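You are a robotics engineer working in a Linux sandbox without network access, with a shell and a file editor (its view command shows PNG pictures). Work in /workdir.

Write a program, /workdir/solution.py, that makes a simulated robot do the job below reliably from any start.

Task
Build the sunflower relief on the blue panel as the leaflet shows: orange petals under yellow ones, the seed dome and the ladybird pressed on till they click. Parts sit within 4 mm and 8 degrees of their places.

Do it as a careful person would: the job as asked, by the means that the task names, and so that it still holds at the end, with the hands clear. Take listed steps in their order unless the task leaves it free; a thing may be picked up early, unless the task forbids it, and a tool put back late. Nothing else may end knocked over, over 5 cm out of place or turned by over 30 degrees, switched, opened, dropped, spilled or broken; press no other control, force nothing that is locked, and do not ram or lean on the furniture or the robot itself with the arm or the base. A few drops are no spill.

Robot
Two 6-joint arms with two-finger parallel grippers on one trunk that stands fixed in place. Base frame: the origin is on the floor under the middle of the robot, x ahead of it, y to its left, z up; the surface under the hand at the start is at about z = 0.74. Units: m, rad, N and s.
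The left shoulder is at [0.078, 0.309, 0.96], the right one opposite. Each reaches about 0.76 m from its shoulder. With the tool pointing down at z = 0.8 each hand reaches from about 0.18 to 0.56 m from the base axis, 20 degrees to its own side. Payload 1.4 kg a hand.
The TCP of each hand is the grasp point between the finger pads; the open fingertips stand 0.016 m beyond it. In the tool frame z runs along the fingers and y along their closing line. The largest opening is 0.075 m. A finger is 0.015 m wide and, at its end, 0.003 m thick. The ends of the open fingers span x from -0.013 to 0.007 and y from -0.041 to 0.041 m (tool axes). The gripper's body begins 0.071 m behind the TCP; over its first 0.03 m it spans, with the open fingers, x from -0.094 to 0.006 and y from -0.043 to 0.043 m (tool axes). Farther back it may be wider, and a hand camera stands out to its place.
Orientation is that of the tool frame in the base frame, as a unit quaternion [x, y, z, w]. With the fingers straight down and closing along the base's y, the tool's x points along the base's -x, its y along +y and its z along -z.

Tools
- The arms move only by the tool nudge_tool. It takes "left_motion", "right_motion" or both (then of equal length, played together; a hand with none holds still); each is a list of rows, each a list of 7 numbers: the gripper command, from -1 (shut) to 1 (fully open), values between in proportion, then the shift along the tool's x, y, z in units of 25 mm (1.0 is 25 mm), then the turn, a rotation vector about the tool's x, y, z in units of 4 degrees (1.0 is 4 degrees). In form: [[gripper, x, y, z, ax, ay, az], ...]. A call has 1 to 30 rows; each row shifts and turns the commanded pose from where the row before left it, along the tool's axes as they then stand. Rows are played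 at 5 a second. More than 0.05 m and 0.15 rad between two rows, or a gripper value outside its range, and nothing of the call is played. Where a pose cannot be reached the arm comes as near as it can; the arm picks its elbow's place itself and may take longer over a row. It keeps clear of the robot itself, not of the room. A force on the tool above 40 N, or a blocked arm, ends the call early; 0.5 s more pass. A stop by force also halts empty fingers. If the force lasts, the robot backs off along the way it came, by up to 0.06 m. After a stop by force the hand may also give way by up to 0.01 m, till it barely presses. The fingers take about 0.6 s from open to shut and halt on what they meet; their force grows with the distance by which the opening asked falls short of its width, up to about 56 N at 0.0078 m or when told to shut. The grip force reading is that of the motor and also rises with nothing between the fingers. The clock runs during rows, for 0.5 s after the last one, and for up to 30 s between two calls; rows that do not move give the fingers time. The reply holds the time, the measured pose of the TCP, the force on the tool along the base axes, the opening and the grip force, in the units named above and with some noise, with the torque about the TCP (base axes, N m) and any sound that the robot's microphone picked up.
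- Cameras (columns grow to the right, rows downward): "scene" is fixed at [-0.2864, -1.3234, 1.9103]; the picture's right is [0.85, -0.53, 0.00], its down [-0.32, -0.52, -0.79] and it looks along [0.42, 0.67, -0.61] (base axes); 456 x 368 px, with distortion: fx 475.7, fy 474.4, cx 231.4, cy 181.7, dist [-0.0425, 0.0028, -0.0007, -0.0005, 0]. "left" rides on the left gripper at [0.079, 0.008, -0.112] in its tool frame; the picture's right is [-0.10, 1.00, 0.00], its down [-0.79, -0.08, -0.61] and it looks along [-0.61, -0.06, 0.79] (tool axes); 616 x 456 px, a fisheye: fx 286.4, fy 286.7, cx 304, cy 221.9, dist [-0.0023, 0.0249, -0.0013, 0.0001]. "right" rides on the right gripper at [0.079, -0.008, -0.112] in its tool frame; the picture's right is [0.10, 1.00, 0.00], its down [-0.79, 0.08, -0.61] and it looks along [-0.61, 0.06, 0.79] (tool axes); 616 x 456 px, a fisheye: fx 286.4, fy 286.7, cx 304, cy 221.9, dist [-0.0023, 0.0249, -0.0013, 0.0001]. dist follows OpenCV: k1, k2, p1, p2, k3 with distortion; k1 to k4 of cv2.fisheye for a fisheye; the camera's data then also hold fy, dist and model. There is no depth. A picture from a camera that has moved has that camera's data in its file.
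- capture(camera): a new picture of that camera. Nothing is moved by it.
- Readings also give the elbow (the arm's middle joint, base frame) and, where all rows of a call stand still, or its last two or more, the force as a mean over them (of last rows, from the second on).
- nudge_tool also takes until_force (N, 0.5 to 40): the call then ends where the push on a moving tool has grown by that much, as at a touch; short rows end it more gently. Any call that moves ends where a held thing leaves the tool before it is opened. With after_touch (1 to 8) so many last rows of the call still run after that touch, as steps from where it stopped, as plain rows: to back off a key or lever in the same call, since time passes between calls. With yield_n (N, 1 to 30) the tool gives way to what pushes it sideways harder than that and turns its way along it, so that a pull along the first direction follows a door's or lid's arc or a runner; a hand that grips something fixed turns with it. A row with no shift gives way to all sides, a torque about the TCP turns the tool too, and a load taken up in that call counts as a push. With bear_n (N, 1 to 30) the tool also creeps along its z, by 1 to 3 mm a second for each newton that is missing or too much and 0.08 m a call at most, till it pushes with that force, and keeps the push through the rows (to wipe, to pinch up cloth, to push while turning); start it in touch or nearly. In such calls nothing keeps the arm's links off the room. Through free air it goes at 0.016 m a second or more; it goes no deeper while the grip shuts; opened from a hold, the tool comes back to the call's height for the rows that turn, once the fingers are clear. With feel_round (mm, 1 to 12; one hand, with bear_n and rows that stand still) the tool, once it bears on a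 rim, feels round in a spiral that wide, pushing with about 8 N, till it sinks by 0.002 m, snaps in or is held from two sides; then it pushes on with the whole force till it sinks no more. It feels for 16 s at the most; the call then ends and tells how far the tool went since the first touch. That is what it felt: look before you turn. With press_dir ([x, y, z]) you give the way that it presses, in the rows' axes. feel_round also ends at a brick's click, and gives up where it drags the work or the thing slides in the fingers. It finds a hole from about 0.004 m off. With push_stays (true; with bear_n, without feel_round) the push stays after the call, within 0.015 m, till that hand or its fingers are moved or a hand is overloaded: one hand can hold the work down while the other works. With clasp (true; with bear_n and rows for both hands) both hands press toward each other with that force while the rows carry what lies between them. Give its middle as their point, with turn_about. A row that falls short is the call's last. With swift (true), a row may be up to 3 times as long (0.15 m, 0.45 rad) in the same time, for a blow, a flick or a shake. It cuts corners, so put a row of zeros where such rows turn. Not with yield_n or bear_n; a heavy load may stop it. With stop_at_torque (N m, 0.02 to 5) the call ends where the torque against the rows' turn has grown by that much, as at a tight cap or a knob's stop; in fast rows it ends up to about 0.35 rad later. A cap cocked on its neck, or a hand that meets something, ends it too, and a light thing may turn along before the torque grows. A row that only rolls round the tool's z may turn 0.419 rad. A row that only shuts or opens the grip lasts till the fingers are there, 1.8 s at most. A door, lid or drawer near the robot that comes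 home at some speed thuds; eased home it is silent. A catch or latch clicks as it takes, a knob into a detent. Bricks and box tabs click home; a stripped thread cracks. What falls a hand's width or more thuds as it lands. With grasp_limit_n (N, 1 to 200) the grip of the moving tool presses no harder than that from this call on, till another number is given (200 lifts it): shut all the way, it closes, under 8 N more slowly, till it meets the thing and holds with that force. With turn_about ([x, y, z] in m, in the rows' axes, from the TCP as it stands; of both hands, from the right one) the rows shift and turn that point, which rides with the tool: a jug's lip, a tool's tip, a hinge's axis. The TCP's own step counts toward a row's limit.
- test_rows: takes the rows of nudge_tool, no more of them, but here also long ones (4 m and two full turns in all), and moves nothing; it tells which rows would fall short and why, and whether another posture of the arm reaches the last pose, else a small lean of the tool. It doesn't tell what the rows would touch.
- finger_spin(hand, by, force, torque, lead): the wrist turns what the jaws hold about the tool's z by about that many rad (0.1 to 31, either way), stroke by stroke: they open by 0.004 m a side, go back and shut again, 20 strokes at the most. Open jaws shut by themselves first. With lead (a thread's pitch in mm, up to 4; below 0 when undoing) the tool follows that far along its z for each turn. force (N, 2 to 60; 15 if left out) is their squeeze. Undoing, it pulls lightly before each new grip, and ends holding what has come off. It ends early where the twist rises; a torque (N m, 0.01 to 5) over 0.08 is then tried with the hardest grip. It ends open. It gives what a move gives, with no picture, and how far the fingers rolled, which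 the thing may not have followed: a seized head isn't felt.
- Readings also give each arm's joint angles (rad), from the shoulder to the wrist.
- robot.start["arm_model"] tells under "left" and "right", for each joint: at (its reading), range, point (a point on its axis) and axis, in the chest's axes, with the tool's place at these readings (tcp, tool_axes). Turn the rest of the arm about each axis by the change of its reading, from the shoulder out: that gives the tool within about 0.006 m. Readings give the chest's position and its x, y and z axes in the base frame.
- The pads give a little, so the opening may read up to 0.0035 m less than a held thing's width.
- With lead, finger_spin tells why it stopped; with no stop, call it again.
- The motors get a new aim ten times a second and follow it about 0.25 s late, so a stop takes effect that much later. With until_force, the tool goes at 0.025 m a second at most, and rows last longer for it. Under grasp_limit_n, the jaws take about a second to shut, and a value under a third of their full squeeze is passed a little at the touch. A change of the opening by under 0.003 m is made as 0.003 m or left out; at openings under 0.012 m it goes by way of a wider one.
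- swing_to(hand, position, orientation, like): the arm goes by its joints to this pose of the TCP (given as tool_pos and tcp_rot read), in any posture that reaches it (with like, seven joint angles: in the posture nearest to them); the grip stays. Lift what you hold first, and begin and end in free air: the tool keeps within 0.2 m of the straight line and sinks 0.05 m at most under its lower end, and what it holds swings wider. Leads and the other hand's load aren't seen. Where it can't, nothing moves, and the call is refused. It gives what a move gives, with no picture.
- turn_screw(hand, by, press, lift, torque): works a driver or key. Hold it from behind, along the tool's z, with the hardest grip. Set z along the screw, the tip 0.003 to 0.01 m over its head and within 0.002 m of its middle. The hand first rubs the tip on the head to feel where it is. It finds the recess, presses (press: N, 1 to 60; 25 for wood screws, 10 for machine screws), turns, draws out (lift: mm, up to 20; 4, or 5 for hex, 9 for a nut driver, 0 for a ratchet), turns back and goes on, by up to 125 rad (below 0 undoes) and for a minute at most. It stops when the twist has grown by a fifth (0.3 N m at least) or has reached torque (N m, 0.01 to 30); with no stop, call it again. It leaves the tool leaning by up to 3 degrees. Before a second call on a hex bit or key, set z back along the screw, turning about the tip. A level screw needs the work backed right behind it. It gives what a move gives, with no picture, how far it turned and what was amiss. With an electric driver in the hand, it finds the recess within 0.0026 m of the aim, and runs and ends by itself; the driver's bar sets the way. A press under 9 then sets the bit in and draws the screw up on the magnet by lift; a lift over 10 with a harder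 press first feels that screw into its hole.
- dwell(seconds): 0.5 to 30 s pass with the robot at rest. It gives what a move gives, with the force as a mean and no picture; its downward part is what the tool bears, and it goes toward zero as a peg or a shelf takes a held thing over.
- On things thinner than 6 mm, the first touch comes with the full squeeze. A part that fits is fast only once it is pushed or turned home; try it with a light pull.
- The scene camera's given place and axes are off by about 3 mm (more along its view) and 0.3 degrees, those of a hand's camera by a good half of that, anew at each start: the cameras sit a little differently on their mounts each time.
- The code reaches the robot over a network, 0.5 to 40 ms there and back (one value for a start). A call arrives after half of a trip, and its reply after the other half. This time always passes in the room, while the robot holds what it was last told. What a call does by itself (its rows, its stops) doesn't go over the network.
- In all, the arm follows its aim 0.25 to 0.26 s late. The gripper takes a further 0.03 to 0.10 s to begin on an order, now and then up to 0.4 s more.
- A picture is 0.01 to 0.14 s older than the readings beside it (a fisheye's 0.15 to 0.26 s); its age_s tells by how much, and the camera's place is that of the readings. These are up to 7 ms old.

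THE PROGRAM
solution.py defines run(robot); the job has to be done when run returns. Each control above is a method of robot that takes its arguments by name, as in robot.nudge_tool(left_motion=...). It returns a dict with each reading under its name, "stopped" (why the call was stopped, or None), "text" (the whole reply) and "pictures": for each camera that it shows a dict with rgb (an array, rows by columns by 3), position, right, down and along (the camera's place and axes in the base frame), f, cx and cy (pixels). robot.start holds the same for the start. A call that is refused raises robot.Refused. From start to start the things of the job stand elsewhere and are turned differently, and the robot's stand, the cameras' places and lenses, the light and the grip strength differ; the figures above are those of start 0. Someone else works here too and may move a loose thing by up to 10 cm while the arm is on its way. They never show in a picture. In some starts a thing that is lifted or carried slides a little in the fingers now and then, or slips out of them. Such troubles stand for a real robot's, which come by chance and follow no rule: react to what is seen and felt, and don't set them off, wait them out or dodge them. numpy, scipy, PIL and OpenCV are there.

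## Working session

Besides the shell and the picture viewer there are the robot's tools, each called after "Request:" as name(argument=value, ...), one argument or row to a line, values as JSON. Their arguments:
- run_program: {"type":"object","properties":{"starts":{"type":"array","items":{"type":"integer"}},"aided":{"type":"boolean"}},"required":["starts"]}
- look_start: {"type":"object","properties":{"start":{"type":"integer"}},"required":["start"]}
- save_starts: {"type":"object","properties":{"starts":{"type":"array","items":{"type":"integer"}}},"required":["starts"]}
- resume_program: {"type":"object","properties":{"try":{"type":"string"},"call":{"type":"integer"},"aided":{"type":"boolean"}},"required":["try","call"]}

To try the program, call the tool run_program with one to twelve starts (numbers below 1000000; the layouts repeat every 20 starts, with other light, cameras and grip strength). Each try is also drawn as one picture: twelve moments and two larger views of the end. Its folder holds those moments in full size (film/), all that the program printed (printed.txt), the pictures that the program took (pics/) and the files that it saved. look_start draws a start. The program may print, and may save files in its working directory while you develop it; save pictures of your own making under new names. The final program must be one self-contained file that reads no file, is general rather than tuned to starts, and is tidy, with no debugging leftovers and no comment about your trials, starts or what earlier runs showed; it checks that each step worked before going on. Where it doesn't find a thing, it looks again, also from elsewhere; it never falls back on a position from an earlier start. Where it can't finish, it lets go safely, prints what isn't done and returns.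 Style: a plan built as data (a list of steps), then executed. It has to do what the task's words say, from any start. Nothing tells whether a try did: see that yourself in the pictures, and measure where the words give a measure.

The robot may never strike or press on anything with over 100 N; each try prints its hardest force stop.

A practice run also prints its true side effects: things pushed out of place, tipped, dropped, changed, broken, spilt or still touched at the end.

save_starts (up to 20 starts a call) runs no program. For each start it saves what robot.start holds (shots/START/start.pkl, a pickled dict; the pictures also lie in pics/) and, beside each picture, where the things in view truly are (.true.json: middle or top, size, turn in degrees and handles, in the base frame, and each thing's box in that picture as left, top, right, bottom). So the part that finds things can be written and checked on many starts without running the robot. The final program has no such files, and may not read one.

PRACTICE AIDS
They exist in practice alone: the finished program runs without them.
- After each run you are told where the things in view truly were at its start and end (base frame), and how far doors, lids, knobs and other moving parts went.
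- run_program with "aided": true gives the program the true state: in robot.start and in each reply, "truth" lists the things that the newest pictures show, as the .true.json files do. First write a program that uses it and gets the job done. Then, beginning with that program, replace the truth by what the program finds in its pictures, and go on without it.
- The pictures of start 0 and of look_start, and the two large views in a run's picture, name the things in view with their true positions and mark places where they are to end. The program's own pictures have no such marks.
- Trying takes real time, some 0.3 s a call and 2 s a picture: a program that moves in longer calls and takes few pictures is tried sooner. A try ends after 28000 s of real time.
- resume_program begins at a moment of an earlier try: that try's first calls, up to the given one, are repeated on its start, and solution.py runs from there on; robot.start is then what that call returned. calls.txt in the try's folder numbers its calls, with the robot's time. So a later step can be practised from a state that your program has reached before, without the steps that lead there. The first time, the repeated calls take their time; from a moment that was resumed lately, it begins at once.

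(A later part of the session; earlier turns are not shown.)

```bash
cd /workdir && cat src/e_world.py
```

```text
# ---------------------------------------------------------------- what lies where

class Thing:
    """A thing at one place.

    evidence: the outline points seen of it there. tries: the moves begun on it. astray: it lies on top of other things.
    """

    def __init__(self, kind, pose, astray=False):
        self.kind, self.pose, self.astray, self.evidence, self.tries = kind, pose, astray, 0, Counter()

    def reluctance(self, way):
        """The cost of trying this thing again, most of all in the same way."""
        return self.tries[way] + 0.3 * sum(self.tries.values())

    def matches(self, kind, pose, gate):
        turned = abs(yaw_of(inv(self.pose) @ kind.like(pose, self.pose)))
        return kind is self.kind and apart(pose, self.pose) < gate and turned < (3 if kind is PANEL else 20)

    def clashes(self, other):
        """Whether the two take up the same room."""
        if apart(self.pose, other.pose) > self.kind.radius + other.kind.radius:
            return False
        points = apply(inv(other.pose) @ self.pose, self.kind.points * [0.8, 0.6, 0] + [0, 0, self.kind.height / 2])
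        return any(((points @ solid.planes[:, :3].T + solid.planes[:, 3]).max(1) < -1).any()
                   for solid in other.kind.model.solids)


# A thing as one picture had it: the arm and its reading, the thing's pose from the camera and how sure that is.
Sighting = namedtuple('Sighting', 'arm read thing seen info')


def check_part(view, kind, guess, others, sigma=spread(6, 6, 3, 0.7, 0.7, 15)):
    """The fit of such a part near the guess, the right way round, if the picture bears it out."""
    yaws = range(0, 360, 45) if kind is LADYBIRD else range(0, kind.symmetry or 1, 180)
    fits = [view.fit(kind.model, guess @ flat(yaw=yaw), others, sigma, (7, 4, 2, 2)) for yaw in yaws]
    if kind is LADYBIRD:
        fits = [by_pattern(view, fit, others) for fit in fits if fit.count]

    def merit(fit):
        if kind is LADYBIRD:
            return fit.support + view.ladybird_likeness(fit.pose, others)
        return fit.support + (view.slot_depth(kind, fit.pose, others) if kind.slot else 0)

    return max((fit for fit in fits if fit.support > 0.65 and fit.count > 12), key=merit, default=None)


def by_pattern(view, fit, others):
    """A fit of the ladybird, with its turn taken from its markings."""
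    for yaws in (range(-24, 25, 6), range(-6, 7)):
        way = max((fit.pose @ flat(yaw=yaw) for yaw in yaws), key=lambda way: view.ladybird_likeness(way, others))
        fit = view.fit(LADYBIRD.model, way, others, spread(3, 3, 2, 0.7, 0.7, 0.3), (4, 2, 2))
    return fit


class Bench:
    """The panel and the parts as last seen, and the calibration of the arms that comes from seeing them."""

    def __init__(self, arms):
        self.arms, self.panel, self.relief = arms, None, PANEL.model
        self.loose, self.sightings, self.survey = [], [], []
        self.accounted = []  # the things that the survey's pictures are known to show
        self.clutter = self.kit_area = None

    def scene(self, view, panel=None):
        return [view.hand, (self.relief, self.panel.pose if panel is None else panel)]

    def add_to_relief(self, kind, pose):
        solids = [Solid(apply(pose, solid.points), solid.colour) for solid in kind.model.solids]
        self.relief = Model(self.relief.solids + solids, self.relief.lines)

    def track_panel(self, view, guess, others=(), reaches=(12, 7, 4, 2, 2)):
        fit = view.fit(self.relief, guess, [view.hand, *others], spread(5, 5, 4, 1, 1, 1), reaches)
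        log('panel', round(fit.support, 2), fit.count)
        return fit if fit.support > 0.58 and fit.count > 100 else None

    def search_panel(self, view, others=()):
        """Looks for the panel anywhere in the view."""
        fits, scene = [], [view.hand, *others]
        for guess in PlanView(view, scene, PANEL_Z, 4.0).guesses(PANEL, gaps=11):
            rough = view.fit(SLAB, raised(guess, PANEL_Z), scene, spread(30, 30, 20, 5, 5, 8), (30, 20, 12, 7, 4)).pose
            fits += [self.track_panel(view, way, others) for way in (rough, rough @ flat(yaw=180))]
        return max(filter(None, fits), key=lambda fit: fit.count, default=None)

    def find_panel(self, view, others=(), gate=10):
        """The panel's pose in this view, or None. Its place is entered anew if it has been moved."""
        fit = (self.panel and self.track_panel(view, self.panel.pose, others)) or self.search_panel(view, others)
        if fit is None:
            return None
        if not self.panel or (gate and not self.panel.matches(PANEL, fit.pose, gate)):
            self.panel = Thing(PANEL, levelled(fit.pose, PANEL_Z))
        self.note(view, self.panel, fit)
        return fit.pose

    def search_parts(self, view, plan, others):
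        """Every part that the view shows clearly on the table."""
        fits = [(kind, check_part(view, kind, raised(guess, TABLE_Z), others))
                for kind in PARTS for guess in plan.guesses(kind)]
        return [(kind, fit) for kind, fit in fits if fit]

    def note(self, view, thing, fit):
        pose = thing.kind.like(fit.pose, thing.pose)
        turned = adjoint(inv(fit.pose) @ pose)
        self.sightings.append(Sighting(view.arm, view.read, thing, inv(view.cam) @ pose, turned.T @ fit.info @ turned))
        thing.evidence += fit.count

    def enter(self, view, kind, fit, gate=12):
        """Notes a part that was seen, as a known one if one lay there."""
        thing = next((thing for thing in self.loose if thing.matches(kind, fit.pose, gate) and not thing.astray), None)
        if thing is None:
            thing = Thing(kind, levelled(fit.pose, TABLE_Z))
            self.loose.append(thing)
        self.note(view, thing, fit)
        return thing

    def weed(self, first=None):
        """Of parts that take up the same room, keeps the one that was seen best."""
        kept = []
        for thing in sorted(self.loose, key=lambda thing: (thing is not first, -thing.evidence)):
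            if not any(thing.clashes(other) or other.clashes(thing) for other in kept):
                kept.append(thing)
        self.loose = kept

    def observe(self, view, panel):
        """Brings the loose parts up to date with a view, and gives the fits of those that it shows."""
        others = self.scene(view, panel)
        plan = PlanView(view, others, TABLE_Z + 5, 2.0)
        seen = {self.enter(view, kind, fit): fit for kind, fit in self.search_parts(view, plan, others)}
        self.loose = [thing for thing in self.loose if thing in seen or not plan.lacks(thing.kind, thing.pose)]
        return seen

    def find_stray(self, view, panel, kind):
        """The fit of a part that has come to lie on the panel or on other parts, if the view shows one. Enters it."""
        as_seen = np.eye(4) if panel is None else panel @ inv(self.panel.pose)
        known = [thing for thing in self.loose if thing.astray and thing.kind is kind]
        self.loose = [thing for thing in self.loose if thing not in known]
        scene = self.scene(view, panel) + [(thing.kind.model, as_seen @ thing.pose) for thing in self.loose]
        plan, terrain, fits = PlanView(view, [view.hand], PANEL_Z + 12, 2.0), Terrain(self), []
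        plan.set_against(scene, kind.model.solids[0].colour)
        eye = view.cam[:3, 3]
        for guess, height in product(plan.guesses(kind, gaps=5), TABLE_Z + np.arange(6, 40, 8)):
            share = (eye[2] - height - 0.6 * kind.height) / (eye[2] - PANEL_Z - 12)
            place = flat(*(eye + share * (guess[:3, 3] - eye))[:2], height, yaw_of(guess))
            rest = as_seen @ terrain.settle(kind, inv(as_seen) @ place)
            if abs(rest[2, 3] - height) < 7 and (inv(as_seen) @ rest)[2, 3] > TABLE_Z + 2 and tilt_of(rest) < 40:
                for start in (rest, levelled(rest, height)):
                    fits.append(check_part(view, kind, start, scene, spread(5, 5, 3, 5, 5, 12)))
        fit = max(filter(None, fits), key=lambda fit: fit.support ** 2 * fit.count, default=None)
        if fit:
            stray = known[0] if known else Thing(kind, None, astray=True)
            stray.pose, stray.evidence, known = inv(as_seen) @ fit.pose, stray.evidence + fit.count, [stray]
            log('stray', stray.pose[:3, 3], round(yaw_of(stray.pose)), round(tilt_of(stray.pose)), round(fit.support, 2), fit.count)
        self.loose += known
        return fit

    def likeliest(self, kind):
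        return sorted((thing for thing in self.loose if thing.kind is kind), key=lambda thing: (not thing.astray, -thing.evidence))

    def at_hand(self, kind):
        """The parts of this kind, likeliest first, without look-alikes that are part of the clutter."""
        return [thing for thing in self.likeliest(kind) if Terrain.read(self.clutter, thing.pose[:3, 3]) < TABLE_Z + 20]

    def calibrate(self, rounds=3):
        """Solves for the arms' errors and the things' places so that all sightings agree."""
        things = {thing: 14 + 3 * i for i, thing in enumerate(dict.fromkeys(seen.thing for seen in self.sightings))}
        prior = np.r_[np.tile([0.015] * 3 + [0.04] * 3 + [3.0], 2), np.tile([1e3, 1e3, 0.2], len(things))] ** -2.0
        for _ in range(rounds):
            normal, stances = np.diag(prior), {}
            pull = -prior * np.r_[self.arms[0].errors, self.arms[1].errors, np.zeros(3 * len(things))]
            for arm, read, thing, seen, info in self.sightings:
                if id(read) not in stances:
                    tool = arm.truly(read)
                    stances[id(read)] = tool, np.stack([untwist(inv(tool) @ arm.truly(read, nudge)) / 1e-4
                                                        for nudge in np.eye(7) * 1e-4], 1)
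                tool, motions = stances[id(read)]
                lever = adjoint(inv(thing.pose) @ tool)
                slope = np.c_[-lever @ motions, np.eye(6)[:, [0, 1, 5]]]
                play = lever * spread(0.8, 0.8, 0.8, 0.2, 0.2, 0.2)
                weight = np.linalg.inv(np.linalg.inv(info + 1e-3 * np.eye(6)) + play @ play.T)
                miss = untwist(inv(thing.pose) @ tool @ arm.lens @ seen)
                weight /= 1 + miss @ weight @ miss / 20
                at = np.r_[7 * self.arms.index(arm) + np.arange(7), things[thing] + np.arange(3)]
                normal[np.ix_(at, at)] += slope.T @ weight @ slope
                pull[at] += slope.T @ weight @ miss
            step = np.linalg.solve(normal, pull)
            for arm, change in zip(self.arms, step[:14].reshape(2, 7)):
                arm.errors = arm.errors + change
            for thing, (x, y, yaw) in zip(things, step[14:].reshape(-1, 3)):
                thing.pose = thing.pose @ flat(x, y, 0, yaw / DEG)

    def calibrate_lens(self, arm):
        """Finds the camera's place on the hand from the fingers' outlines."""
        for reaches in ((12, 8, 5, 3), (3, 2)):
            info, pull = np.eye(3) / 25, np.zeros(3)
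            for view in (arm.register(view) for view in self.survey if view.arm is arm):
                others = self.scene(view)[1:] if self.panel else []
                fit = view.fit(*view.hand, others, spread(4, 4, 4, 0.05, 0.05, 0.05), reaches)
                if fit.support > 0.5:
                    info += fit.info[:3, :3]
                    pull += fit.info[:3, :3] @ (inv(view.tool) @ fit.pose)[:3, 3]
            arm.lens = frame(pos=-np.linalg.solve(info, pull)) @ arm.lens

    def balance(self, arm):
        """Evens out the brightness and the colour cast of this arm's pictures, by the table's grey."""
        views = [view for view in self.survey if view.arm is arm]
        gain = (COLOURS[GREY] / np.median([view.table_colour() for view in views], 0)).astype(np.float32)
        arm.gain = arm.gain * gain
        for view in views:
            view.rgb *= gain

    def study(self, views):
        """Finds the panel and the parts in the views of a survey and calibrates the arms on them."""
        self.survey += views
        for arm in self.arms:
            self.balance(arm)
            self.calibrate_lens(arm)
        waiting = list(self.survey)
        for view in self.survey * 2:
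            if view in waiting and self.find_panel(view.arm.register(view), gate=None) is not None:
                waiting.remove(view)
                self.calibrate()
        if not self.panel:
            return
        for arm in self.arms:
            self.calibrate_lens(arm)
        self.calibrate()
        found, of_panel = [], self.sightings
        for view in self.survey:
            others = self.scene(view.arm.register(view))
            found += [(view, kind, fit._replace(pose=inv(view.cam) @ fit.pose))
                      for kind, fit in self.search_parts(view, PlanView(view, others, TABLE_Z + 5, 2.0), others)]
        for gate in (25, 18):
            self.loose, self.sightings = [], list(of_panel)
            for view, kind, fit in sorted(found, key=lambda entry: -entry[2].count):
                self.enter(view, kind, fit._replace(pose=view.arm.register(view).cam @ fit.pose), gate)
            self.calibrate()
        self.weed()
        seen = Counter(sighting.thing for sighting in self.sightings)
        self.accounted = [self.panel, *(thing for kind in PARTS for thing in self.likeliest(kind)[:kind.count] if seen[thing] > 1)]
        self.kit_area = np.vstack([apply(self.panel.pose, PANEL.points), *(thing.pose[:3, 3] for thing in self.accounted)])

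    def known(self):
        """The models and poses of the kit's things as the survey found them, made up with the likeliest others."""
        things = list(self.accounted)
        for kind in PARTS:
            lacking = kind.count - sum(thing.kind is kind for thing in things)
            things += [thing for thing in self.likeliest(kind) if thing not in things][:lacking]
        return [(thing.kind.model, thing.pose) for thing in things]

    def map_clutter(self):
        """Heights of all else on the bench: what the survey's pictures can't show to be empty."""
        votes = [view.arm.register(view).clutter_votes(self.known()) for view in self.survey]
        x, y = np.meshgrid(*(start + MAP_GRID * np.arange(1.5, cells, 4) for start, cells in zip(MAP_CORNER, MAP_CELLS)))
        heights, solid = np.full(x.shape, TABLE_Z, np.float32), np.ones(x.shape, bool)
        for z in TABLE_Z + np.arange(6, 300, 12):
            if solid.any():
                points = level(np.c_[x[solid], y[solid]], z)[None]
                solid[solid] = sum(sample(vote, view.project(points), cv2.INTER_NEAREST)[0]
                                   for view, vote in zip(self.survey, votes)) > 0
                heights[solid] = z + 6
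        self.clutter = cv2.resize(heights, MAP_CELLS, interpolation=cv2.INTER_NEAREST)


MAP_CORNER, MAP_GRID, MAP_CELLS = np.array([0, -800]), 2.0, (500, 760)


class Terrain:
    """The heights of everything on the bench, with one thing left out if wanted."""

    def __init__(self, bench, but=None):
        bodies = [(bench.relief, bench.panel.pose)]
        bodies += [(thing.kind.model, thing.pose) for thing in bench.loose if thing is not but]
        solids = [apply(pose, solid.points) for model, pose in bodies for solid in model.solids]
        heights = np.zeros_like(bench.clutter)
        for points in sorted(solids, key=lambda points: points[:, 2].max()):
            paint(heights, self.cells(points), points[:, 2].max())
        self.heights = np.maximum(heights, bench.clutter)
        self.wary = np.maximum(heights, TABLE_Z + 1.25 * (bench.clutter - TABLE_Z))  # thin tops escape the pictures

    @staticmethod
    def cells(points):
        return (points[..., :2] - MAP_CORNER) / MAP_GRID

    @staticmethod
    def read(image, points):
        cells = Terrain.cells(points).round().astype(int).clip(0, np.array(MAP_CELLS) - 1)
        return image[cells[..., 1], cells[..., 0]]

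    def overlap(self, points):
        """How far the lowest of the points is under the surface; negative if all are clear."""
        return float((self.read(self.heights, points) - points[..., 2]).max())

    def settle(self, kind, pose):
        """The pose in which a part at this place and turn comes to rest on what lies under it."""
        pose, base = levelled(pose, 0), kind.underside * 0.85
        under = self.read(self.heights, apply(pose, base))
        along, across, height = linprog([0, 0, 1], -base - [0, 0, 1], -under, bounds=(None, None)).x
        return raised(pose, height) @ frame(turn(np.arctan([across, -along, 0])))

    def free_spots(self, kind, area, margin):
        """Poses within the area at which such a part and the fingers beside it have a margin all round."""
        inside = np.zeros(self.heights.shape, np.uint8)
        paint(inside, self.cells(area), 1)
        room = MAP_GRID * cv2.distanceTransform((self.heights <= TABLE_Z).astype(np.uint8), cv2.DIST_L2, 3)
        places = MAP_CORNER + MAP_GRID * 8 * np.argwhere(inside[::8, ::8])[:, ::-1]
        grip, width = kind.grips[0]
        outline = np.vstack([kind.points[kind.points[:, 2] < 1.5], apply(grip, np.outer([1, -1], [0, width / 2 + 6, 0]))])
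        for yaw in range(0, kind.symmetry or 1, 20):
            clear = self.read(room, places[:, None] + apply(flat(yaw=yaw), outline)[:, :2]).min(1) >= margin
            yield from (flat(x, y, TABLE_Z, yaw) for x, y in places[clear])
```

```bash
cd /workdir && cat src/f_plan.py; cat build.py; cat exp/dbg.py; cat dev/ed.py; cat dev/chk.py
```

```text
# ---------------------------------------------------------------- choosing moves and routes

# A way for an arm to hold a part at a pose. grip: the tool's pose in the part's frame. seat: where it is seated, if so.
Hold = namedtuple('Hold', 'cost arm grip width pose opening seat', defaults=[0, None])
# action: the builder's method that takes the thing from one hold to the other. way: the number of the arm and the grip.
Move = namedtuple('Move', 'cost action thing way take leave')

GAPS, SNUG, SHUT = (8, 6, 4, 2.5), (2.5,), (0.1,)  # beside each open finger: to take a part, to leave it, to press
BEARINGS = range(0, 360, 30)
RAKES = ((35, 0), (45, 0), (45, 60), (55, 90), (60, 90))  # the tool's pitch and roll


def cheapest(options):
    return min(options, key=lambda option: option.cost)


def dearer(option, extra):
    return option._replace(cost=option.cost + extra)


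def strain(arm, tool):
    """How awkward a pose of the tool is for the joints; infinite if they can't take it and rise from it."""
    above = raised(tool, 30)
    room = min(arm.room(tool), arm.room(above))
    if room < 0.05:
        return np.inf
    joints = arm.readings(above)
    return 2 * max(0, 0.25 - room) + max(0, 0.8 - joints[2]) + 0.05 * abs(joints[5]) + (180 - tilt_of(tool)) / 150


def hold(arm, grip, width, pose, terrain, gaps=GAPS):
    """The hold with the widest of the gaps that there is room for, and its cost."""
    tool, options = pose @ grip, [Hold(np.inf, arm, grip, width, pose)]
    cost = strain(arm, tool)
    for gap in gaps if cost < np.inf else ():
        opening = min(width + 2 * gap, FULL_OPENING)
        points = hand_points(opening)
        depth = max(terrain.overlap(apply(tool, points)) - 2.5, arm.intrusion(tool, points))
        if depth < 12:
            options.append(Hold(cost + 0.3 * (gaps[0] / gap - 1) + (depth > 0) * (4 + depth / 4), arm, grip, width, pose, opening))
        if depth <= 0:
            break
    return cheapest(options)


def grazing(grip):
    """The cost of a grip from which the hand's camera sees the part at a low angle."""
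    return (max(0, np.arcsin(-grip[2, 0]) / DEG - 10) / 25) ** 2


def outward(arm, pose):
    return np.r_[unit(pose[:2, 3] - arm.root[:2]), 0]


class Planner:
    """Chooses the next move toward filling these seats: straight in, by way of a free spot, or a drag into reach."""

    def __init__(self, bench, kind, seats):
        self.bench, self.kind, self.seats = bench, kind, seats
        self.stray = next((thing for thing in bench.at_hand(kind) if thing.astray), None)
        self.terrain = Terrain(bench, but=self.stray)

    def holds(self, pose, terrain, gaps=GAPS):
        """For each arm and grip, the best hold of the part at this pose."""
        return [cheapest(hold(arm, *grip, pose @ turned, terrain, gaps) for turned in self.kind.turns)
                for arm, grip in product(self.bench.arms, self.kind.grips)]

    def seatings(self):
        """For each arm and grip, the best seat."""
        options = [[dearer(option, seat.reluctance(way) + grazing(option.grip))._replace(seat=seat)
                    for way, option in enumerate(self.holds(self.bench.panel.pose @ seat.pose, self.terrain, SNUG))]
                   for seat in self.seats]
        return [cheapest(same_way) for same_way in zip(*options)]

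    def spots(self):
        """A sample of the poses at which a part can be laid down."""
        for margin in (20, 12, 6):
            spots = list(self.terrain.free_spots(self.kind, self.bench.kit_area, margin))
            picked = np.random.default_rng(0).permutation(len(spots))[:200 // len(self.kind.turns)]
            yield from (spots[i] for i in picked)
            if len(spots) > 40:
                return

    def relayings(self, seatings):
        """For each arm and grip, the best spot to lay the part down at, counting its way on to a seat."""
        options = [[dearer(option, np.inf) for option in seatings]]
        for spot in self.spots():
            holds = self.holds(spot, self.terrain)
            onward = min(take.cost + leave.cost for take, leave in zip(holds, seatings))
            options.append([dearer(option, 1 + onward) for option in holds])
        return [cheapest(same_way) for same_way in zip(*options)]

    def touches(self, thing, terrain):
        """Holds with shut fingers, their pads on the part or their tips behind it, and the bearings they can pull it at."""
        kind, body = self.kind, apply(thing.pose, self.kind.points)
        for arm, along in product(self.bench.arms, np.linspace(-0.7, 0.7, 5) * kind.radius):
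            out = outward(arm, thing.pose)
            heading, point = np.arctan2(out[1], out[0]), apply(thing.pose, [along, 0, 0])
            styles = [(attitude(heading + yaw * DEG, pitch * DEG, 0, 0), point + [0, 0, kind.height], 0, BEARINGS)
                      for yaw, pitch in product(range(-120, 121, 30), (-20, 0, 20, 35, 45)) if kind.height < 10]
            for bearing in (bearing for bearing in BEARINGS if flat(yaw=bearing)[:3, 0] @ out < -0.45):
                ahead, aside, _ = ((body - point) @ flat(yaw=bearing)[:3, :3]).T
                depth = -ahead[abs(aside) < 6].min(initial=0)
                behind = point + apply(flat(yaw=bearing), [-depth - 7, 0, 3])
                styles += [(attitude(heading, pitch * DEG, 0, side * roll * DEG), behind, depth / 25, [bearing])
                           for (pitch, roll), side in product(RAKES, (1, -1)) if roll or side > 0]
            for rot, tip, cost, bearings in styles:
                touch = hold(arm, inv(thing.pose) @ fingertip_at(rot, tip, 1), 0, thing.pose, terrain, SHUT)
                yield dearer(touch, cost + abs(along) / 20), bearings

    def drags(self, thing, terrain):
        """Drags that leave the thing easier to take."""
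        @lru_cache(None)
        def outlook(bearing, length):
            """Where the thing gets to, and the cost of what it bumps into and of taking it there."""
            poses = [flat(*apply(flat(yaw=bearing), [part, 0, 0])) @ thing.pose for part in range(length, 0, -20)]
            depths = np.array([terrain.overlap(apply(pose, self.kind.underside * [1.1, 1.3, 1])) for pose in poses])
            distance = min(np.linalg.norm(poses[0][:2, 3] - arm.root[:2]) for arm in self.bench.arms)
            prospect = min(cheapest(self.holds(poses[0], terrain)).cost, 3 + max(0, distance - 540) / 25)
            return poses[0], prospect + (depths > 2).sum() + length / 500 if depths.max() < 10 else np.inf

        touches = [(dearer(touch, thing.reluctance(-1 - i)), -1 - i, bearings)
                   for i, (touch, bearings) in enumerate(self.touches(thing, terrain)) if touch.cost < np.inf]
        touches.sort(key=lambda entry: entry[0].cost)
        for touch, way, bearings in touches[:8] + touches[8:60:4]:
            for bearing in bearings:
                for length in range(20, 181 if len(bearings) > 1 else 81, 20):
                    pose, cost = outlook(bearing, length)
                    end = hold(touch.arm, touch.grip, 0, pose, terrain, SHUT)
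                    if cost == np.inf or end.cost > touch.cost + 3:
                        break
                    if length > 20:
                        yield Move(2.5 + touch.cost + cost, 'drag', thing, way, touch, end._replace(cost=cost))

    def next_move(self):
        """The best move, or None if there is no part at hand that can be moved."""
        things = [self.stray] if self.stray else self.bench.at_hand(self.kind)[:len(self.seats)]
        terrains = {thing: Terrain(self.bench, but=thing) for thing in things}
        takes = {thing: self.holds(thing.pose, terrain) for thing, terrain in terrains.items()}

        def carries(action, leaves):
            return [Move(take.cost + leave.cost + thing.reluctance(way), action, thing, way, take, leave)
                    for thing in takes for way, (take, leave) in enumerate(zip(takes[thing], leaves))]

        if not takes:
            return None
        seatings = self.seatings()
        move, least = cheapest(carries('seat', seatings)), cheapest(seatings).cost
        if move.cost > least + 1.2:
            move = cheapest([move, *carries('relay', self.relayings(seatings))])
        for thing in things:
            if move.cost > least + 3.5:
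                move = cheapest([move, *(dearer(drag, least) for drag in self.drags(thing, terrains[thing]))])
        return move if move.cost < 30 else None

    def set_down(self, held):
        """The best hold near by at which to lay down a part that is held so."""
        options = [hold(held.arm, held.grip, held.width, spot @ turned, self.terrain)
                   for spot in self.spots() for turned in self.kind.turns]
        return cheapest([dearer(held, np.inf), *(dearer(option, apart(option.pose, held.arm.pose) / 300) for option in options)])


def over(arm, pose, height, radius=np.inf):
    """The pose lifted till the TCP is that high, drawn in to the radius or as the arm needs, and eased off the limits."""
    out, elbow = outward(arm, pose), min(0.5, arm.readings(pose)[2])
    beyond = max(0, (pose[:3, 3] - arm.root) @ out - radius)
    lifted = flat(*(-beyond * out[:2]), max(0, height - pose[2, 3])) @ pose
    for _ in range(50):
        if arm.readings(lifted)[2] >= elbow:
            break
        lifted = flat(*(-3 * out)) @ lifted
    margin = np.clip(arm.room(pose), 0.03, 0.1)
    return arm.posed(arm.readings(lifted).clip(LOWEST + margin, HIGHEST - margin))


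def route(arm, terrain, goal, points):
    """Poses that take the tool, with these points riding on it, up, across and down to the goal."""
    start, ways = arm.pose, []
    if np.linalg.norm(untwist(inv(start) @ goal) * [1, 1, 1, 100, 100, 100]) < 25:
        return [goal]
    near, wide = cv2.dilate(terrain.heights, square(3)), cv2.dilate(terrain.wary, square(15)) + 20

    def risk(pose):
        """Counts most where the arm would touch or fall short, a little where it comes close."""
        elbow, wrist, _ = arm.links(arm.joints(pose))
        body = np.vstack([apply(pose, points), np.linspace(elbow, wrist, 8) - [0, 0, 50]])
        touch, close = ((terrain.read(heights, body) - body[:, 2]).max() for heights in (near, wide))
        lacks = np.clip([touch, close, arm.intrusion(pose, points), 1000 * (0.01 - arm.room(pose))], 0, 20)
        return lacks @ [10, 0.5, 10, 10]

    for height, radius in product((825, 850, 900, 940, 980), (np.inf, 430, 320, 250)):
        way = [over(arm, start, height), over(arm, start, height, radius), over(arm, goal, height, radius), over(arm, goal, height)]
        way = [*(way[::3] if radius == np.inf else way), goal]
        legs = [sum(map(risk, arm.path(a, arm.joints(b), 15))) for a, b in zip([start, *way], way)]
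        ways.append((sum(legs) + (height - 825) / 10 + (radius < np.inf) * 10, way))
        if not any(legs[1:-1]):
            break
    return min(ways, key=lambda entry: entry[0])[1]
import sys,glob
# build.py [experiment file]: src/*.py joined -> dev/lib.py ; with a tail -> solution.py
lib=''.join(open(f).read() for f in sorted(glob.glob('/workdir/src/[a-y]_*.py')))
open('/workdir/dev/lib.py','w').write(lib+'\ndef log(*a): pass\n')
if len(sys.argv)>1: open('/workdir/solution.py','w').write(lib+''.join(open(f).read() for f in sys.argv[1:]))


import pickle,time,traceback
np.set_printoptions(precision=1,suppress=True,linewidth=170)
def six(T): u=untwist(T); return np.r_[u[:3],u[3:]/DEG]
class Rec:
    def __init__(s,robot): s.r=robot; s.start=robot.start; s.log=[]; s.Refused=robot.Refused
    def __getattr__(s,n):
        def f(**k):
            r=getattr(s.r,n)(**k); s.log.append((n,k,r)); return r
        return f
REC=[]; LINES=[]; say=print
def log(*a): LINES.append(' '.join(map(str,(len(REC[0].log),)+a)))
def print(*a): log('!!',*a); say(len(REC[0].log),*a)
job=run
def run(robot):
    REC[:]=[Rec(robot)]; LINES.clear(); t=time.process_time()
    try: job(REC[0])
    except Exception: print(traceback.format_exc()[-900:])
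    say('calls',len(REC[0].log),'cpu',round(time.process_time()-t))
    open('log.txt','w').write('\n'.join(LINES)+'\n'); pickle.dump((robot.start,REC[0].log),open('log.pkl','wb'))
def sub(f,a,b):
    f='/workdir/src/'+{'a':'a_geom','b':'b_models','c':'c_vision','d':'d_arm','e':'e_world','f':'f_plan','g':'g_build'}[f]+'.py'
    s=open(f).read(); assert s.count(a)==1,(f,a[:80],s.count(a)); open(f,'w').write(s.replace(a,b))
def cut(f,a,z,b):
    """replace from a up to (not including) z"""
    f='/workdir/src/'+{'a':'a_geom','b':'b_models','c':'c_vision','d':'d_arm','e':'e_world','f':'f_plan','g':'g_build'}[f]+'.py'
    s=open(f).read(); assert s.count(a)==1,(f,a[:80],s.count(a)); i=s.index(a); j=s.index(z,i+1) if z else len(s); open(f,'w').write(s[:i]+b+s[j:])
# final offsets from logged truth (aided runs) + digest
from ds import *
import glob,re
from collections import Counter
KN={'flower stem':STEM,'green leaf':LEAF,'orange petal':ORANGE_PETAL,'yellow petal':YELLOW_PETAL,'seed ring':RING,'seed dome':DOME,'ladybird':LADYBIRD}
for d in sorted(sum((glob.glob(f'/workdir/runs/{a}*') for a in sys.argv[1:]),[]),key=lambda d:(d[:17],int(d.split('start')[1]))):
    try: st,log=pickle.load(open(d+'/log.pkl','rb'))
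    except Exception: print(d,'no log'); continue
    last={}; P=None
    for i,(n,k,r) in enumerate(log):
        T=r.get('truth') or []
        for t in T:
            if 'panel' in t['name']: P=tpose(t)
        if not any('panel' in t['name'] for t in T): continue
        for t in T:
            kind=next((v for a,v in KN.items() if a in t['name']),None)
            if kind is None: continue
            pose=inv(P)@tpose(t); step=[s for s in PLAN if s.kind is kind][0]
            for j,seat in enumerate(step.seats):
                if apart(seat,pose)<12:
                    o=inv(seat)@kind.like(pose,seat); last[kind.name,j]=(np.hypot(*o[:2,3]),yaw_of(o),t['foot_top_z'][0]*1e3-752-seat[2,3],t['tilt'],i)
    txt=open(d+'/log.txt').read(); c=Counter(re.findall(r'== .* (seat|relay|drag) ',txt)); c['feel']=txt.count(' feel '); c['search']=txt.count(' search ')
    big=[v for k,v in last.items() if k[0] not in('seed ring','seed dome','ladybird')]
    print(d[14:],len(last),'max xy %.1f yaw %.1f z %.1f tilt %d'%tuple(np.abs(np.array(big or [[0]*5]))[:,:4].max(0)),*[f'{n[-4:]} {np.round(last[n,0],1)}' for n in('seed ring','seed dome','ladybird') if (n,0) in last],dict(c))
```

```bash
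cd /workdir && cat src/g_build.py
```

```text
# ---------------------------------------------------------------- the job

# seats: the parts' poses in the panel's frame. peg: how far what they go on stands above the seat.
Step = namedtuple('Step', 'kind seats peg clicks')
PLAN = [
    Step(STEM, [flat(-83.08, 0)], 7.2, False),
    Step(LEAF, [at @ flat(-LEAF.slot) for at in LEAF_TABS], 8, False),
    Step(ORANGE_PETAL, [FLOWER @ flat(yaw=yaw) @ flat(53) for yaw in range(30, 360, 60)], 8, False),
    Step(YELLOW_PETAL, [FLOWER @ flat(yaw=yaw) @ flat(53, 0, 9.1) for yaw in range(0, 360, 60)], 8, False),
    Step(RING, [FLOWER @ flat(z=17.2)], 17.3, False),
    Step(DOME, [FLOWER @ flat(z=25.4)], 9, True),
    Step(LADYBIRD, [LADYBIRD_PIN], 6.85, True),
]

# Postures as Arm.posture takes them.
SURVEY = {
    'right': ((-55, 260, 890, 0, 8, -10), (-25, 300, 890, 0, -8, 10), (-25, 440, 890, 15, -8, -25), (5, 430, 900, 15, 0, 30),
              (5, 290, 860, -5, -8, -10), (35, 340, 890, 5, 8, 40), (35, 460, 900, 20, 8, 30), (-5, 380, 910, 8, 0, -15)),
    'left': ((-10, 480, 980, 22, 0, -10), (-30, 500, 970, 22, -8, -10), (-50, 450, 940, 12, 8, -40), (-45, 330, 940, 0, -8, -30),
             (-40, 240, 960, -10, 0, 0), (-25, 380, 960, 8, 8, 20), (-5, 290, 980, 5, 0, 10), (10, 240, 980, -10, 0, 0)),
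}
PARKED = {'right': (-35, 270, 900), 'left': (40, 270, 980)}


class Builder:
    def __init__(self, robot):
        self.arms = [Arm(robot, side) for side in SURVEY]
        self.bench = Bench(self.arms)
        self.arm = None  # the one that is at work
        self.held = None  # its hold, while it has a part
        self.anchor = None  # the grip as it was taken or was last seen to have slid to
        self.panel = None  # the panel's pose as its last picture had it

    # -------- getting about

    def survey(self):
        """Looks over the bench with both hands, and once more from higher up if need be; tells whether it found the panel."""
        for rise in (0, 30):
            views = []
            for arm in self.arms:
                for posture in (*SURVEY[arm.side], PARKED[arm.side]):
                    try:
                        arm.move(raised(arm.posture(*posture), rise))
                    except Trouble as trouble:
                        print(trouble)
                        arm.restate_aim()
                    views += [arm.look()] if posture in SURVEY[arm.side] else []
            self.bench.study(views)
            if self.bench.panel:
                return True
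        print('The panel is not to be seen.')
        return False

    def travel(self, arm, goal, kind=None):
        """Takes the arm to the goal, with a part of this kind in its hold, once the other arm is out of the way."""
        if arm is not self.arm:
            self.park()
        self.arm, points = arm, hand_points(round(arm.opening))
        if kind:
            points = np.vstack([points, apply(inv(self.held.grip), kind.points)])
        arm.move(*route(arm, Terrain(self.bench), goal, points))
        if np.linalg.norm(arm.aim[:3, 3] - arm.read[:3, 3]) > 25:
            raise Trouble(f'the {arm.side} arm fell short')

    def park(self):
        if self.arm:
            self.travel(self.arm, self.arm.posture(*PARKED[self.arm.side]))
            self.arm = None

    def look_round(self):
        """One picture, with which the panel and the loose parts are brought up to date."""
        view = self.arm.look()
        self.panel = self.bench.find_panel(view)
        seen = self.bench.observe(view, self.panel)
        return view, seen

    def search(self, kind, near):
        """Looks for such a part from one more place over the kit each time that it is asked, beginning near this pose."""
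        area = cv2.convexHull(self.bench.kit_area[:, :2].astype(np.float32))
        places = [(arm, arm.posture(heading, radius, 880, pitch, 0, 25 * (-1) ** i))
                  for arm in self.arms for i, heading in enumerate(range(-75, 76, 25))
                  for radius, pitch in ((240, -10), (330, 0), (430, 10), (520, 25))]
        for arm, pose in sorted(places, key=lambda place: apart(place[1], near) + 150 * (place[0] is not self.arm)):
            inside = cv2.pointPolygonTest(area, pose[:2, 3].tolist(), True) > -50
            if inside and hold(arm, np.eye(4), FULL_OPENING, raised(pose, -50), Terrain(self.bench), SNUG).cost < 3:
                arm.opening = FULL_OPENING
                self.travel(arm, pose)
                view, _ = self.look_round()
                self.bench.find_stray(view, self.panel, kind)
                yield True

    # -------- taking and leaving parts

    def approach(self, thing, take, height):
        """Hovers over a part till a picture has it where it is expected, and gives its pose there."""
        arm, kind, pose = take.arm, thing.kind, take.pose
        for _ in range(3):
            self.travel(arm, over(arm, pose @ take.grip, (pose @ take.grip)[2, 3] + height))
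            view, seen = self.look_round()
            if thing.astray:
                fit = self.bench.find_stray(view, self.panel, kind)
                found = fit and thing
            else:
                fit = seen.get(thing) or check_part(view, kind, pose, self.bench.scene(view, self.panel))
                found = fit and self.bench.enter(view, kind, fit)
            self.bench.loose = [other for other in self.bench.loose if other is not thing or found is thing]
            self.bench.weed(first=found)
            if found is not thing:
                raise Trouble(f'the {kind.name} is not where it was seen')
            expected, pose = pose, kind.like(fit.pose, pose)
            pose = pose if thing.astray else levelled(pose, pose[2, 3])
            if apart(pose, expected) < 6 and abs(yaw_of(inv(expected) @ pose)) < 10:
                return pose
            if strain(arm, pose @ take.grip) == np.inf:
                break
        raise Trouble(f'the {kind.name} is hard to get at')

    def pick(self, thing, take):
        arm, kind = take.arm, thing.kind
        arm.opening = take.opening
        tool = self.approach(thing, take, 25) @ take.grip
        lag = 0.7 * arm.lag
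        arm.move(raised(tool, 11), raised(tool, -4), stride=8, lag=lag, rest=3)
        log('down', six(inv(tool @ inv(take.grip)) @ arm.pose @ inv(take.grip)), arm.force)
        if arm.pose[2, 3] > tool[2, 3] + 5:
            raise Trouble(f'the fingers met something beside the {kind.name}')
        arm.set_opening(0)
        if abs(arm.width + 1 - take.width) > 3:
            raise Trouble(f'the fingers hold {arm.width:.0f} mm, which is no {kind.name}')
        self.held, self.anchor = take, take.grip
        self.bench.loose.remove(thing)
        arm.move(raised(tool, 15), stride=10, lag=lag, rest=0)
        arm.move(over(arm, tool, 825), lag=lag)
        view = arm.look()
        self.check_hold(view, kind, self.bench.scene(view))

    def check_hold(self, view, kind, others):
        """Measures how the part lies in the fingers."""
        if abs(self.arm.width + 1 - self.held.width) > 6:
            raise Trouble(f'the {kind.name} has slipped from the fingers')
        expected = view.tool @ inv(self.anchor)
        fit = view.fit(kind.model, expected, others, spread(1.5, 0.5, 1, 1, 2, 2), (7, 4, 2, 2))
        log('hand', six(inv(expected) @ fit.pose), round(fit.support, 2), fit.count, round(self.arm.width, 1))
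        if fit.support < 0.75:
            slides = [twist([x, 0, z, 0, pitch * DEG, 0]) for x, z, pitch in product((-6, 0, 6), (-3, 0), (-12, 0, 12))]
            fits = [view.fit(kind.model, expected @ slide, others, spread(4, 1, 3, 1, 8, 4), (7, 4, 2, 2)) for slide in slides]
            slid = max(fits, key=lambda fit: fit.support * fit.count)
            log('slid?', six(inv(expected) @ slid.pose), round(slid.support, 2), slid.count)
            if slid.support > max(0.7, fit.support + 0.15) and slid.count > max(20, 1.2 * fit.count):
                fit, self.anchor = slid, inv(kind.like(slid.pose, expected)) @ view.tool
        if fit.support > 0.5:
            self.held = self.held._replace(grip=inv(kind.like(fit.pose, expected)) @ view.tool)

    def let_go(self, opening):
        """Eases off, opens the fingers and rises clear."""
        arm, tool = self.arm, self.arm.pose
        arm.move(tool)
        arm.set_opening(opening)
        self.held = None
        arm.move(raised(tool, 20), stride=10, rest=0)
        arm.move(over(arm, tool, tool[2, 3] + 45), stride=15, rest=0)
        arm.set_opening(FULL_OPENING)

    def lay_down(self, kind, leave):
        arm, tool = self.arm, leave.pose @ self.held.grip
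        self.travel(arm, raised(tool, 25), kind)
        view = arm.look()
        self.check_hold(view, kind, self.bench.scene(view))
        tool = leave.pose @ self.held.grip
        arm.move(raised(tool, 8), raised(tool, -5), stride=6, lag=0.7 * arm.lag, rest=3)
        self.let_go(leave.opening)
        self.bench.loose.append(Thing(kind, leave.pose))
        self.look_round()

    # -------- seating parts

    def sight(self, kind, goal):
        """One picture of the panel and the held part; gives how far the part's sockets are off their goal."""
        view = self.arm.look()
        part = [(kind.model, view.tool @ inv(self.held.grip))]
        fit = self.bench.track_panel(view, self.panel, part, (7, 4, 2, 2)) or self.bench.search_panel(view, part)
        if fit is None:
            raise Trouble('the panel is not seen')
        self.panel = fit.pose
        self.check_hold(view, kind, self.bench.scene(view, self.panel))
        miss = apply(inv(self.panel @ goal) @ view.tool @ inv(self.held.grip), kind.sockets) - kind.sockets
        log('miss', miss.ravel(), round(fit.support, 2), fit.count, self.arm.force)
        if abs(miss[:, :2]).max() > 15:
            raise Trouble('the panel has moved')
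        return miss

    def hover(self, step, goal):
        """Carries the part to above its goal, wherever the panel proves to be."""
        arm, kind, height = self.arm, step.kind, max(step.peg + 20, 44 - goal[2, 3])
        self.panel = self.bench.panel.pose
        for _ in range(4):
            if hold(arm, self.held.grip, self.held.width, self.panel @ goal, Terrain(self.bench), SNUG).cost == np.inf:
                break
            self.travel(arm, raised(self.panel @ goal @ self.held.grip, height), kind)
            view = arm.look()
            expected, self.panel = self.panel, self.bench.find_panel(view, [(kind.model, view.tool @ inv(self.held.grip))])
            if self.panel is None:
                raise Trouble('the panel is not seen')
            self.check_hold(view, kind, self.bench.scene(view, self.panel))
            if apart(expected @ goal, self.panel @ goal) < 10:
                return
        raise Trouble(f'the {kind.name} can not be seated in this hold')

    def thread(self, step, goal):
        """Lines the part up over its peg and lowers it; tells whether it went on."""
        arm, kind, peg = self.arm, step.kind, step.peg
        tool = lambda height: raised(self.panel @ goal @ self.held.grip, height)
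        arm.move(tool(peg + 19), tool(peg + 13), stride=6, lag=0.7 * arm.lag)
        self.sight(kind, goal)
        lag = arm.lag
        for _ in range(4):
            arm.move(tool(peg + 9), tool(peg + 3), stride=5, lag=lag)
            if abs(self.sight(kind, goal)[:, :2]).max() < 0.7:
                break
            lag = (lag + arm.lag) / 2
        lag = arm.lag
        arm.move(tool(peg - 5), stride=2.5, lag=lag, rest=1)
        arm.move(tool(peg - 5), stride=2.5, lag=lag, force=(0, 0, -4), rest=3)
        if self.is_on(step, goal):
            arm.move(tool(0), stride=3, lag=lag, force=(0, 0, -3), rest=3)
            return True
        arm.feel_round()
        return self.is_on(step, goal)

    def is_on(self, step, goal):
        miss = self.sight(step.kind, goal)
        return miss[:, 2].max() < step.peg - 3.2 and abs(miss[:, :2]).max() < 4

    def inspect(self, kind, goal):
        """The pose in the panel's frame of a part that has been left on its peg."""
        view = self.arm.look()
        self.panel = self.bench.find_panel(view, [(kind.model, self.panel @ goal)])
        if self.panel is None:
            raise Trouble('the panel is not seen')
        others = self.bench.scene(view, self.panel)
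        fit = view.fit(kind.model, self.panel @ goal, others, spread(2, 2, 3, 3, 3, 4), (7, 4, 2, 2))
        fit = by_pattern(view, fit, others) if kind is LADYBIRD else fit
        off = inv(self.panel @ goal) @ kind.like(fit.pose, self.panel @ goal)
        log('left', six(off), round(fit.support, 2), fit.count)
        if fit.support < 0.45 or np.hypot(*off[:2, 3]) > 3.5 or abs(yaw_of(off)) > 5.5:
            raise Trouble(f'the {kind.name} is not on its peg')
        return goal @ off

    def press(self, step, goal, seat):
        """Presses on top of the part with the fingertips: lightly, or till it clicks."""
        kind, terrain = step.kind, Terrain(self.bench)
        top = apply(goal, [kind.slot / 2, 0, kind.height])
        options = [hold(self.arm, flat(*top, yaw) @ tilted, 4, self.panel, terrain, SHUT)
                   for yaw in range(0, 360, 30) for tilted in TILTED]
        way = min(range(len(options)), key=lambda i: options[i].cost + seat.tries[-1 - i])
        seat.tries[-1 - way] += 1
        arm, grip = self.arm, options[way].grip
        self.travel(arm, raised(self.panel @ grip, 30))
        self.inspect(kind, goal)
        if apart(arm.pose, self.panel @ grip) > 15:
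            return
        arm.opening, tool, clicks, lag = 4, self.panel @ grip, arm.clicks, 0.7 * arm.lag
        arm.move(raised(tool, 12), raised(tool, 5), stride=5, lag=lag, rest=3)
        lag = arm.lag
        arm.move(raised(tool, -2), stride=3, lag=lag, rest=0)
        for force in (4, 10, 16, 22, 28, 34) if step.clicks else (4, 8):
            arm.move(tool, stride=4, lag=lag, force=(0, 0, -force), rest=3)
            log('press', force, arm.pose[:3, 3] - tool[:3, 3], arm.force, arm.clicks)
            if arm.clicks > clicks or apart(arm.pose, tool) > 6:
                break
        arm.move(tool, raised(tool, 20), stride=10, rest=0)
        arm.move(over(arm, tool, tool[2, 3] + 35), stride=15, rest=0)
        arm.set_opening(FULL_OPENING)

    def secure(self, step, goal, seat, clicks):
        """Sees to it that a part on its peg is home; gives its pose in the panel's frame."""
        for presses in range(4):
            if step.clicks and self.arm.clicks > clicks:
                return goal
            pose = self.inspect(step.kind, goal)
            proud = apply(inv(goal) @ pose, step.kind.sockets)[:, 2].max() > 2.5 or tilt_of(pose) > 4
            if not step.clicks and (presses > 1 or not proud):
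                return pose
            self.press(step, goal, seat)
        raise Trouble(f'the {step.kind.name} did not click')

    # -------- the moves

    def seat(self, step, move):
        kind, seat = step.kind, move.leave.seat
        goal = inv(self.bench.panel.pose) @ move.leave.pose
        self.pick(move.thing, move.take)
        seat.tries[move.way] += 1
        clicks = self.arm.clicks
        self.hover(step, goal)
        if not any(self.thread(step, goal) for _ in range(3)):
            raise Trouble(f'the {kind.name} does not go on')
        self.let_go(move.leave.opening)
        self.bench.add_to_relief(kind, levelled(self.secure(step, goal, seat, clicks), goal[2, 3]))
        return seat

    def relay(self, step, move):
        self.pick(move.thing, move.take)
        self.lay_down(step.kind, move.leave)

    def drag(self, step, move):
        arm, take, thing = move.take.arm, move.take, move.thing
        arm.opening = 50
        tool = self.approach(thing, take, 65) @ take.grip
        shift = move.leave.pose[:3, 3] - take.pose[:3, 3]
        way = [frame(pos=share * shift) @ tool for share in np.linspace(0, 1, 5)]
        arm.opening = 0
        arm.move(over(arm, tool, tool[2, 3] + 30), raised(tool, 12), stride=8, rest=3)
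        lag = 0.7 * arm.lag
        arm.move(raised(tool, -2), stride=5, lag=lag)
        self.bench.loose.remove(thing)
        arm.move(tool, stride=5, lag=lag, force=(0, 0, -4.5))
        log('touch', arm.pose[:3, 3] - tool[:3, 3], arm.force)
        arm.move(*way, stride=8, force=2.5 * unit(shift) - [0, 0, 5], rest=3)
        log('pulled', shift, arm.pose[:3, 3] - way[-1][:3, 3], arm.force)
        end = arm.pose
        arm.move(end, raised(end, 25), over(arm, end, end[2, 3] + 65), stride=15, rest=0)
        arm.set_opening(50)
        self.look_round()
        for other in self.bench.likeliest(step.kind):
            if apart(other.pose, take.pose) < 20:
                other.tries += thing.tries

    def recover(self, kind):
        """After trouble: lifts the hand clear, lays down what it still holds, and looks."""
        arm = self.arm
        if self.held and arm.width < self.held.width - 8:
            self.held = None
        if not self.held and arm.opening < arm.width:
            arm.set_opening(arm.width + 5)
        arm.move(raised(arm.pose, 20), over(arm, arm.pose, 825), stride=15)
        arm.restate_aim()
        if self.held:
            self.lay_down(kind, Planner(self.bench, kind, []).set_down(self.held))
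        else:
            arm.set_opening(FULL_OPENING)
            self.look_round()

    def do(self, step, seats):
        """Fills the step's seats, striking each one off the list."""
        kind, bench = step.kind, self.bench
        looks, troubled = self.search(kind, bench.panel.pose), False
        for _ in range(50 + 10 * len(seats)):
            try:
                if troubled:
                    self.recover(kind)
                    looks, troubled = self.search(kind, self.arm.pose), False
                bench.calibrate(1)
                bench.weed()
                bench.map_clutter()
                if len(bench.at_hand(kind)) < len(seats) and next(looks, False):
                    log('search', kind.name)
                    continue
                move = Planner(bench, kind, seats).next_move()
                if move is None:
                    return
                log('==', kind.name, move.action, move.take.arm.side, move.way, round(move.take.cost, 2), round(move.leave.cost, 2), move.take.pose[:2, 3], move.leave.pose[:2, 3])
                move.thing.tries[move.way] += 1
                filled = getattr(self, move.action)(step, move)
                seats[:] = [seat for seat in seats if seat is not filled]
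                if not seats:
                    return
                looks = self.search(kind, move.leave.pose) if move.action != 'seat' else looks
            except Trouble as trouble:
                print(f'{trouble}; looking again')
                troubled = True

    def withdraw(self, kind):
        """Lays down what is still held and takes the hands clear."""
        for attempt in range(3):
            try:
                if self.arm and (attempt or self.held):
                    self.recover(kind)
                return self.park()
            except Trouble as trouble:
                print(trouble)


def run(robot):
    builder = Builder(robot)
    left = [(step, [Thing(step.kind, pose) for pose in step.seats]) for step in PLAN]
    if builder.survey():
        for step, seats in left:
            builder.do(step, seats)
            if seats:
                break
        builder.withdraw(step.kind)
    missing = [f'{len(seats)} x {step.kind.name}' for step, seats in left if seats]
    print('Not done: ' + ', '.join(missing) if missing else 'The sunflower is built.')
```

```bash
cd /workdir && python build.py exp/dbg.py && python -c "import solution"
```

```text
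(no output)
```

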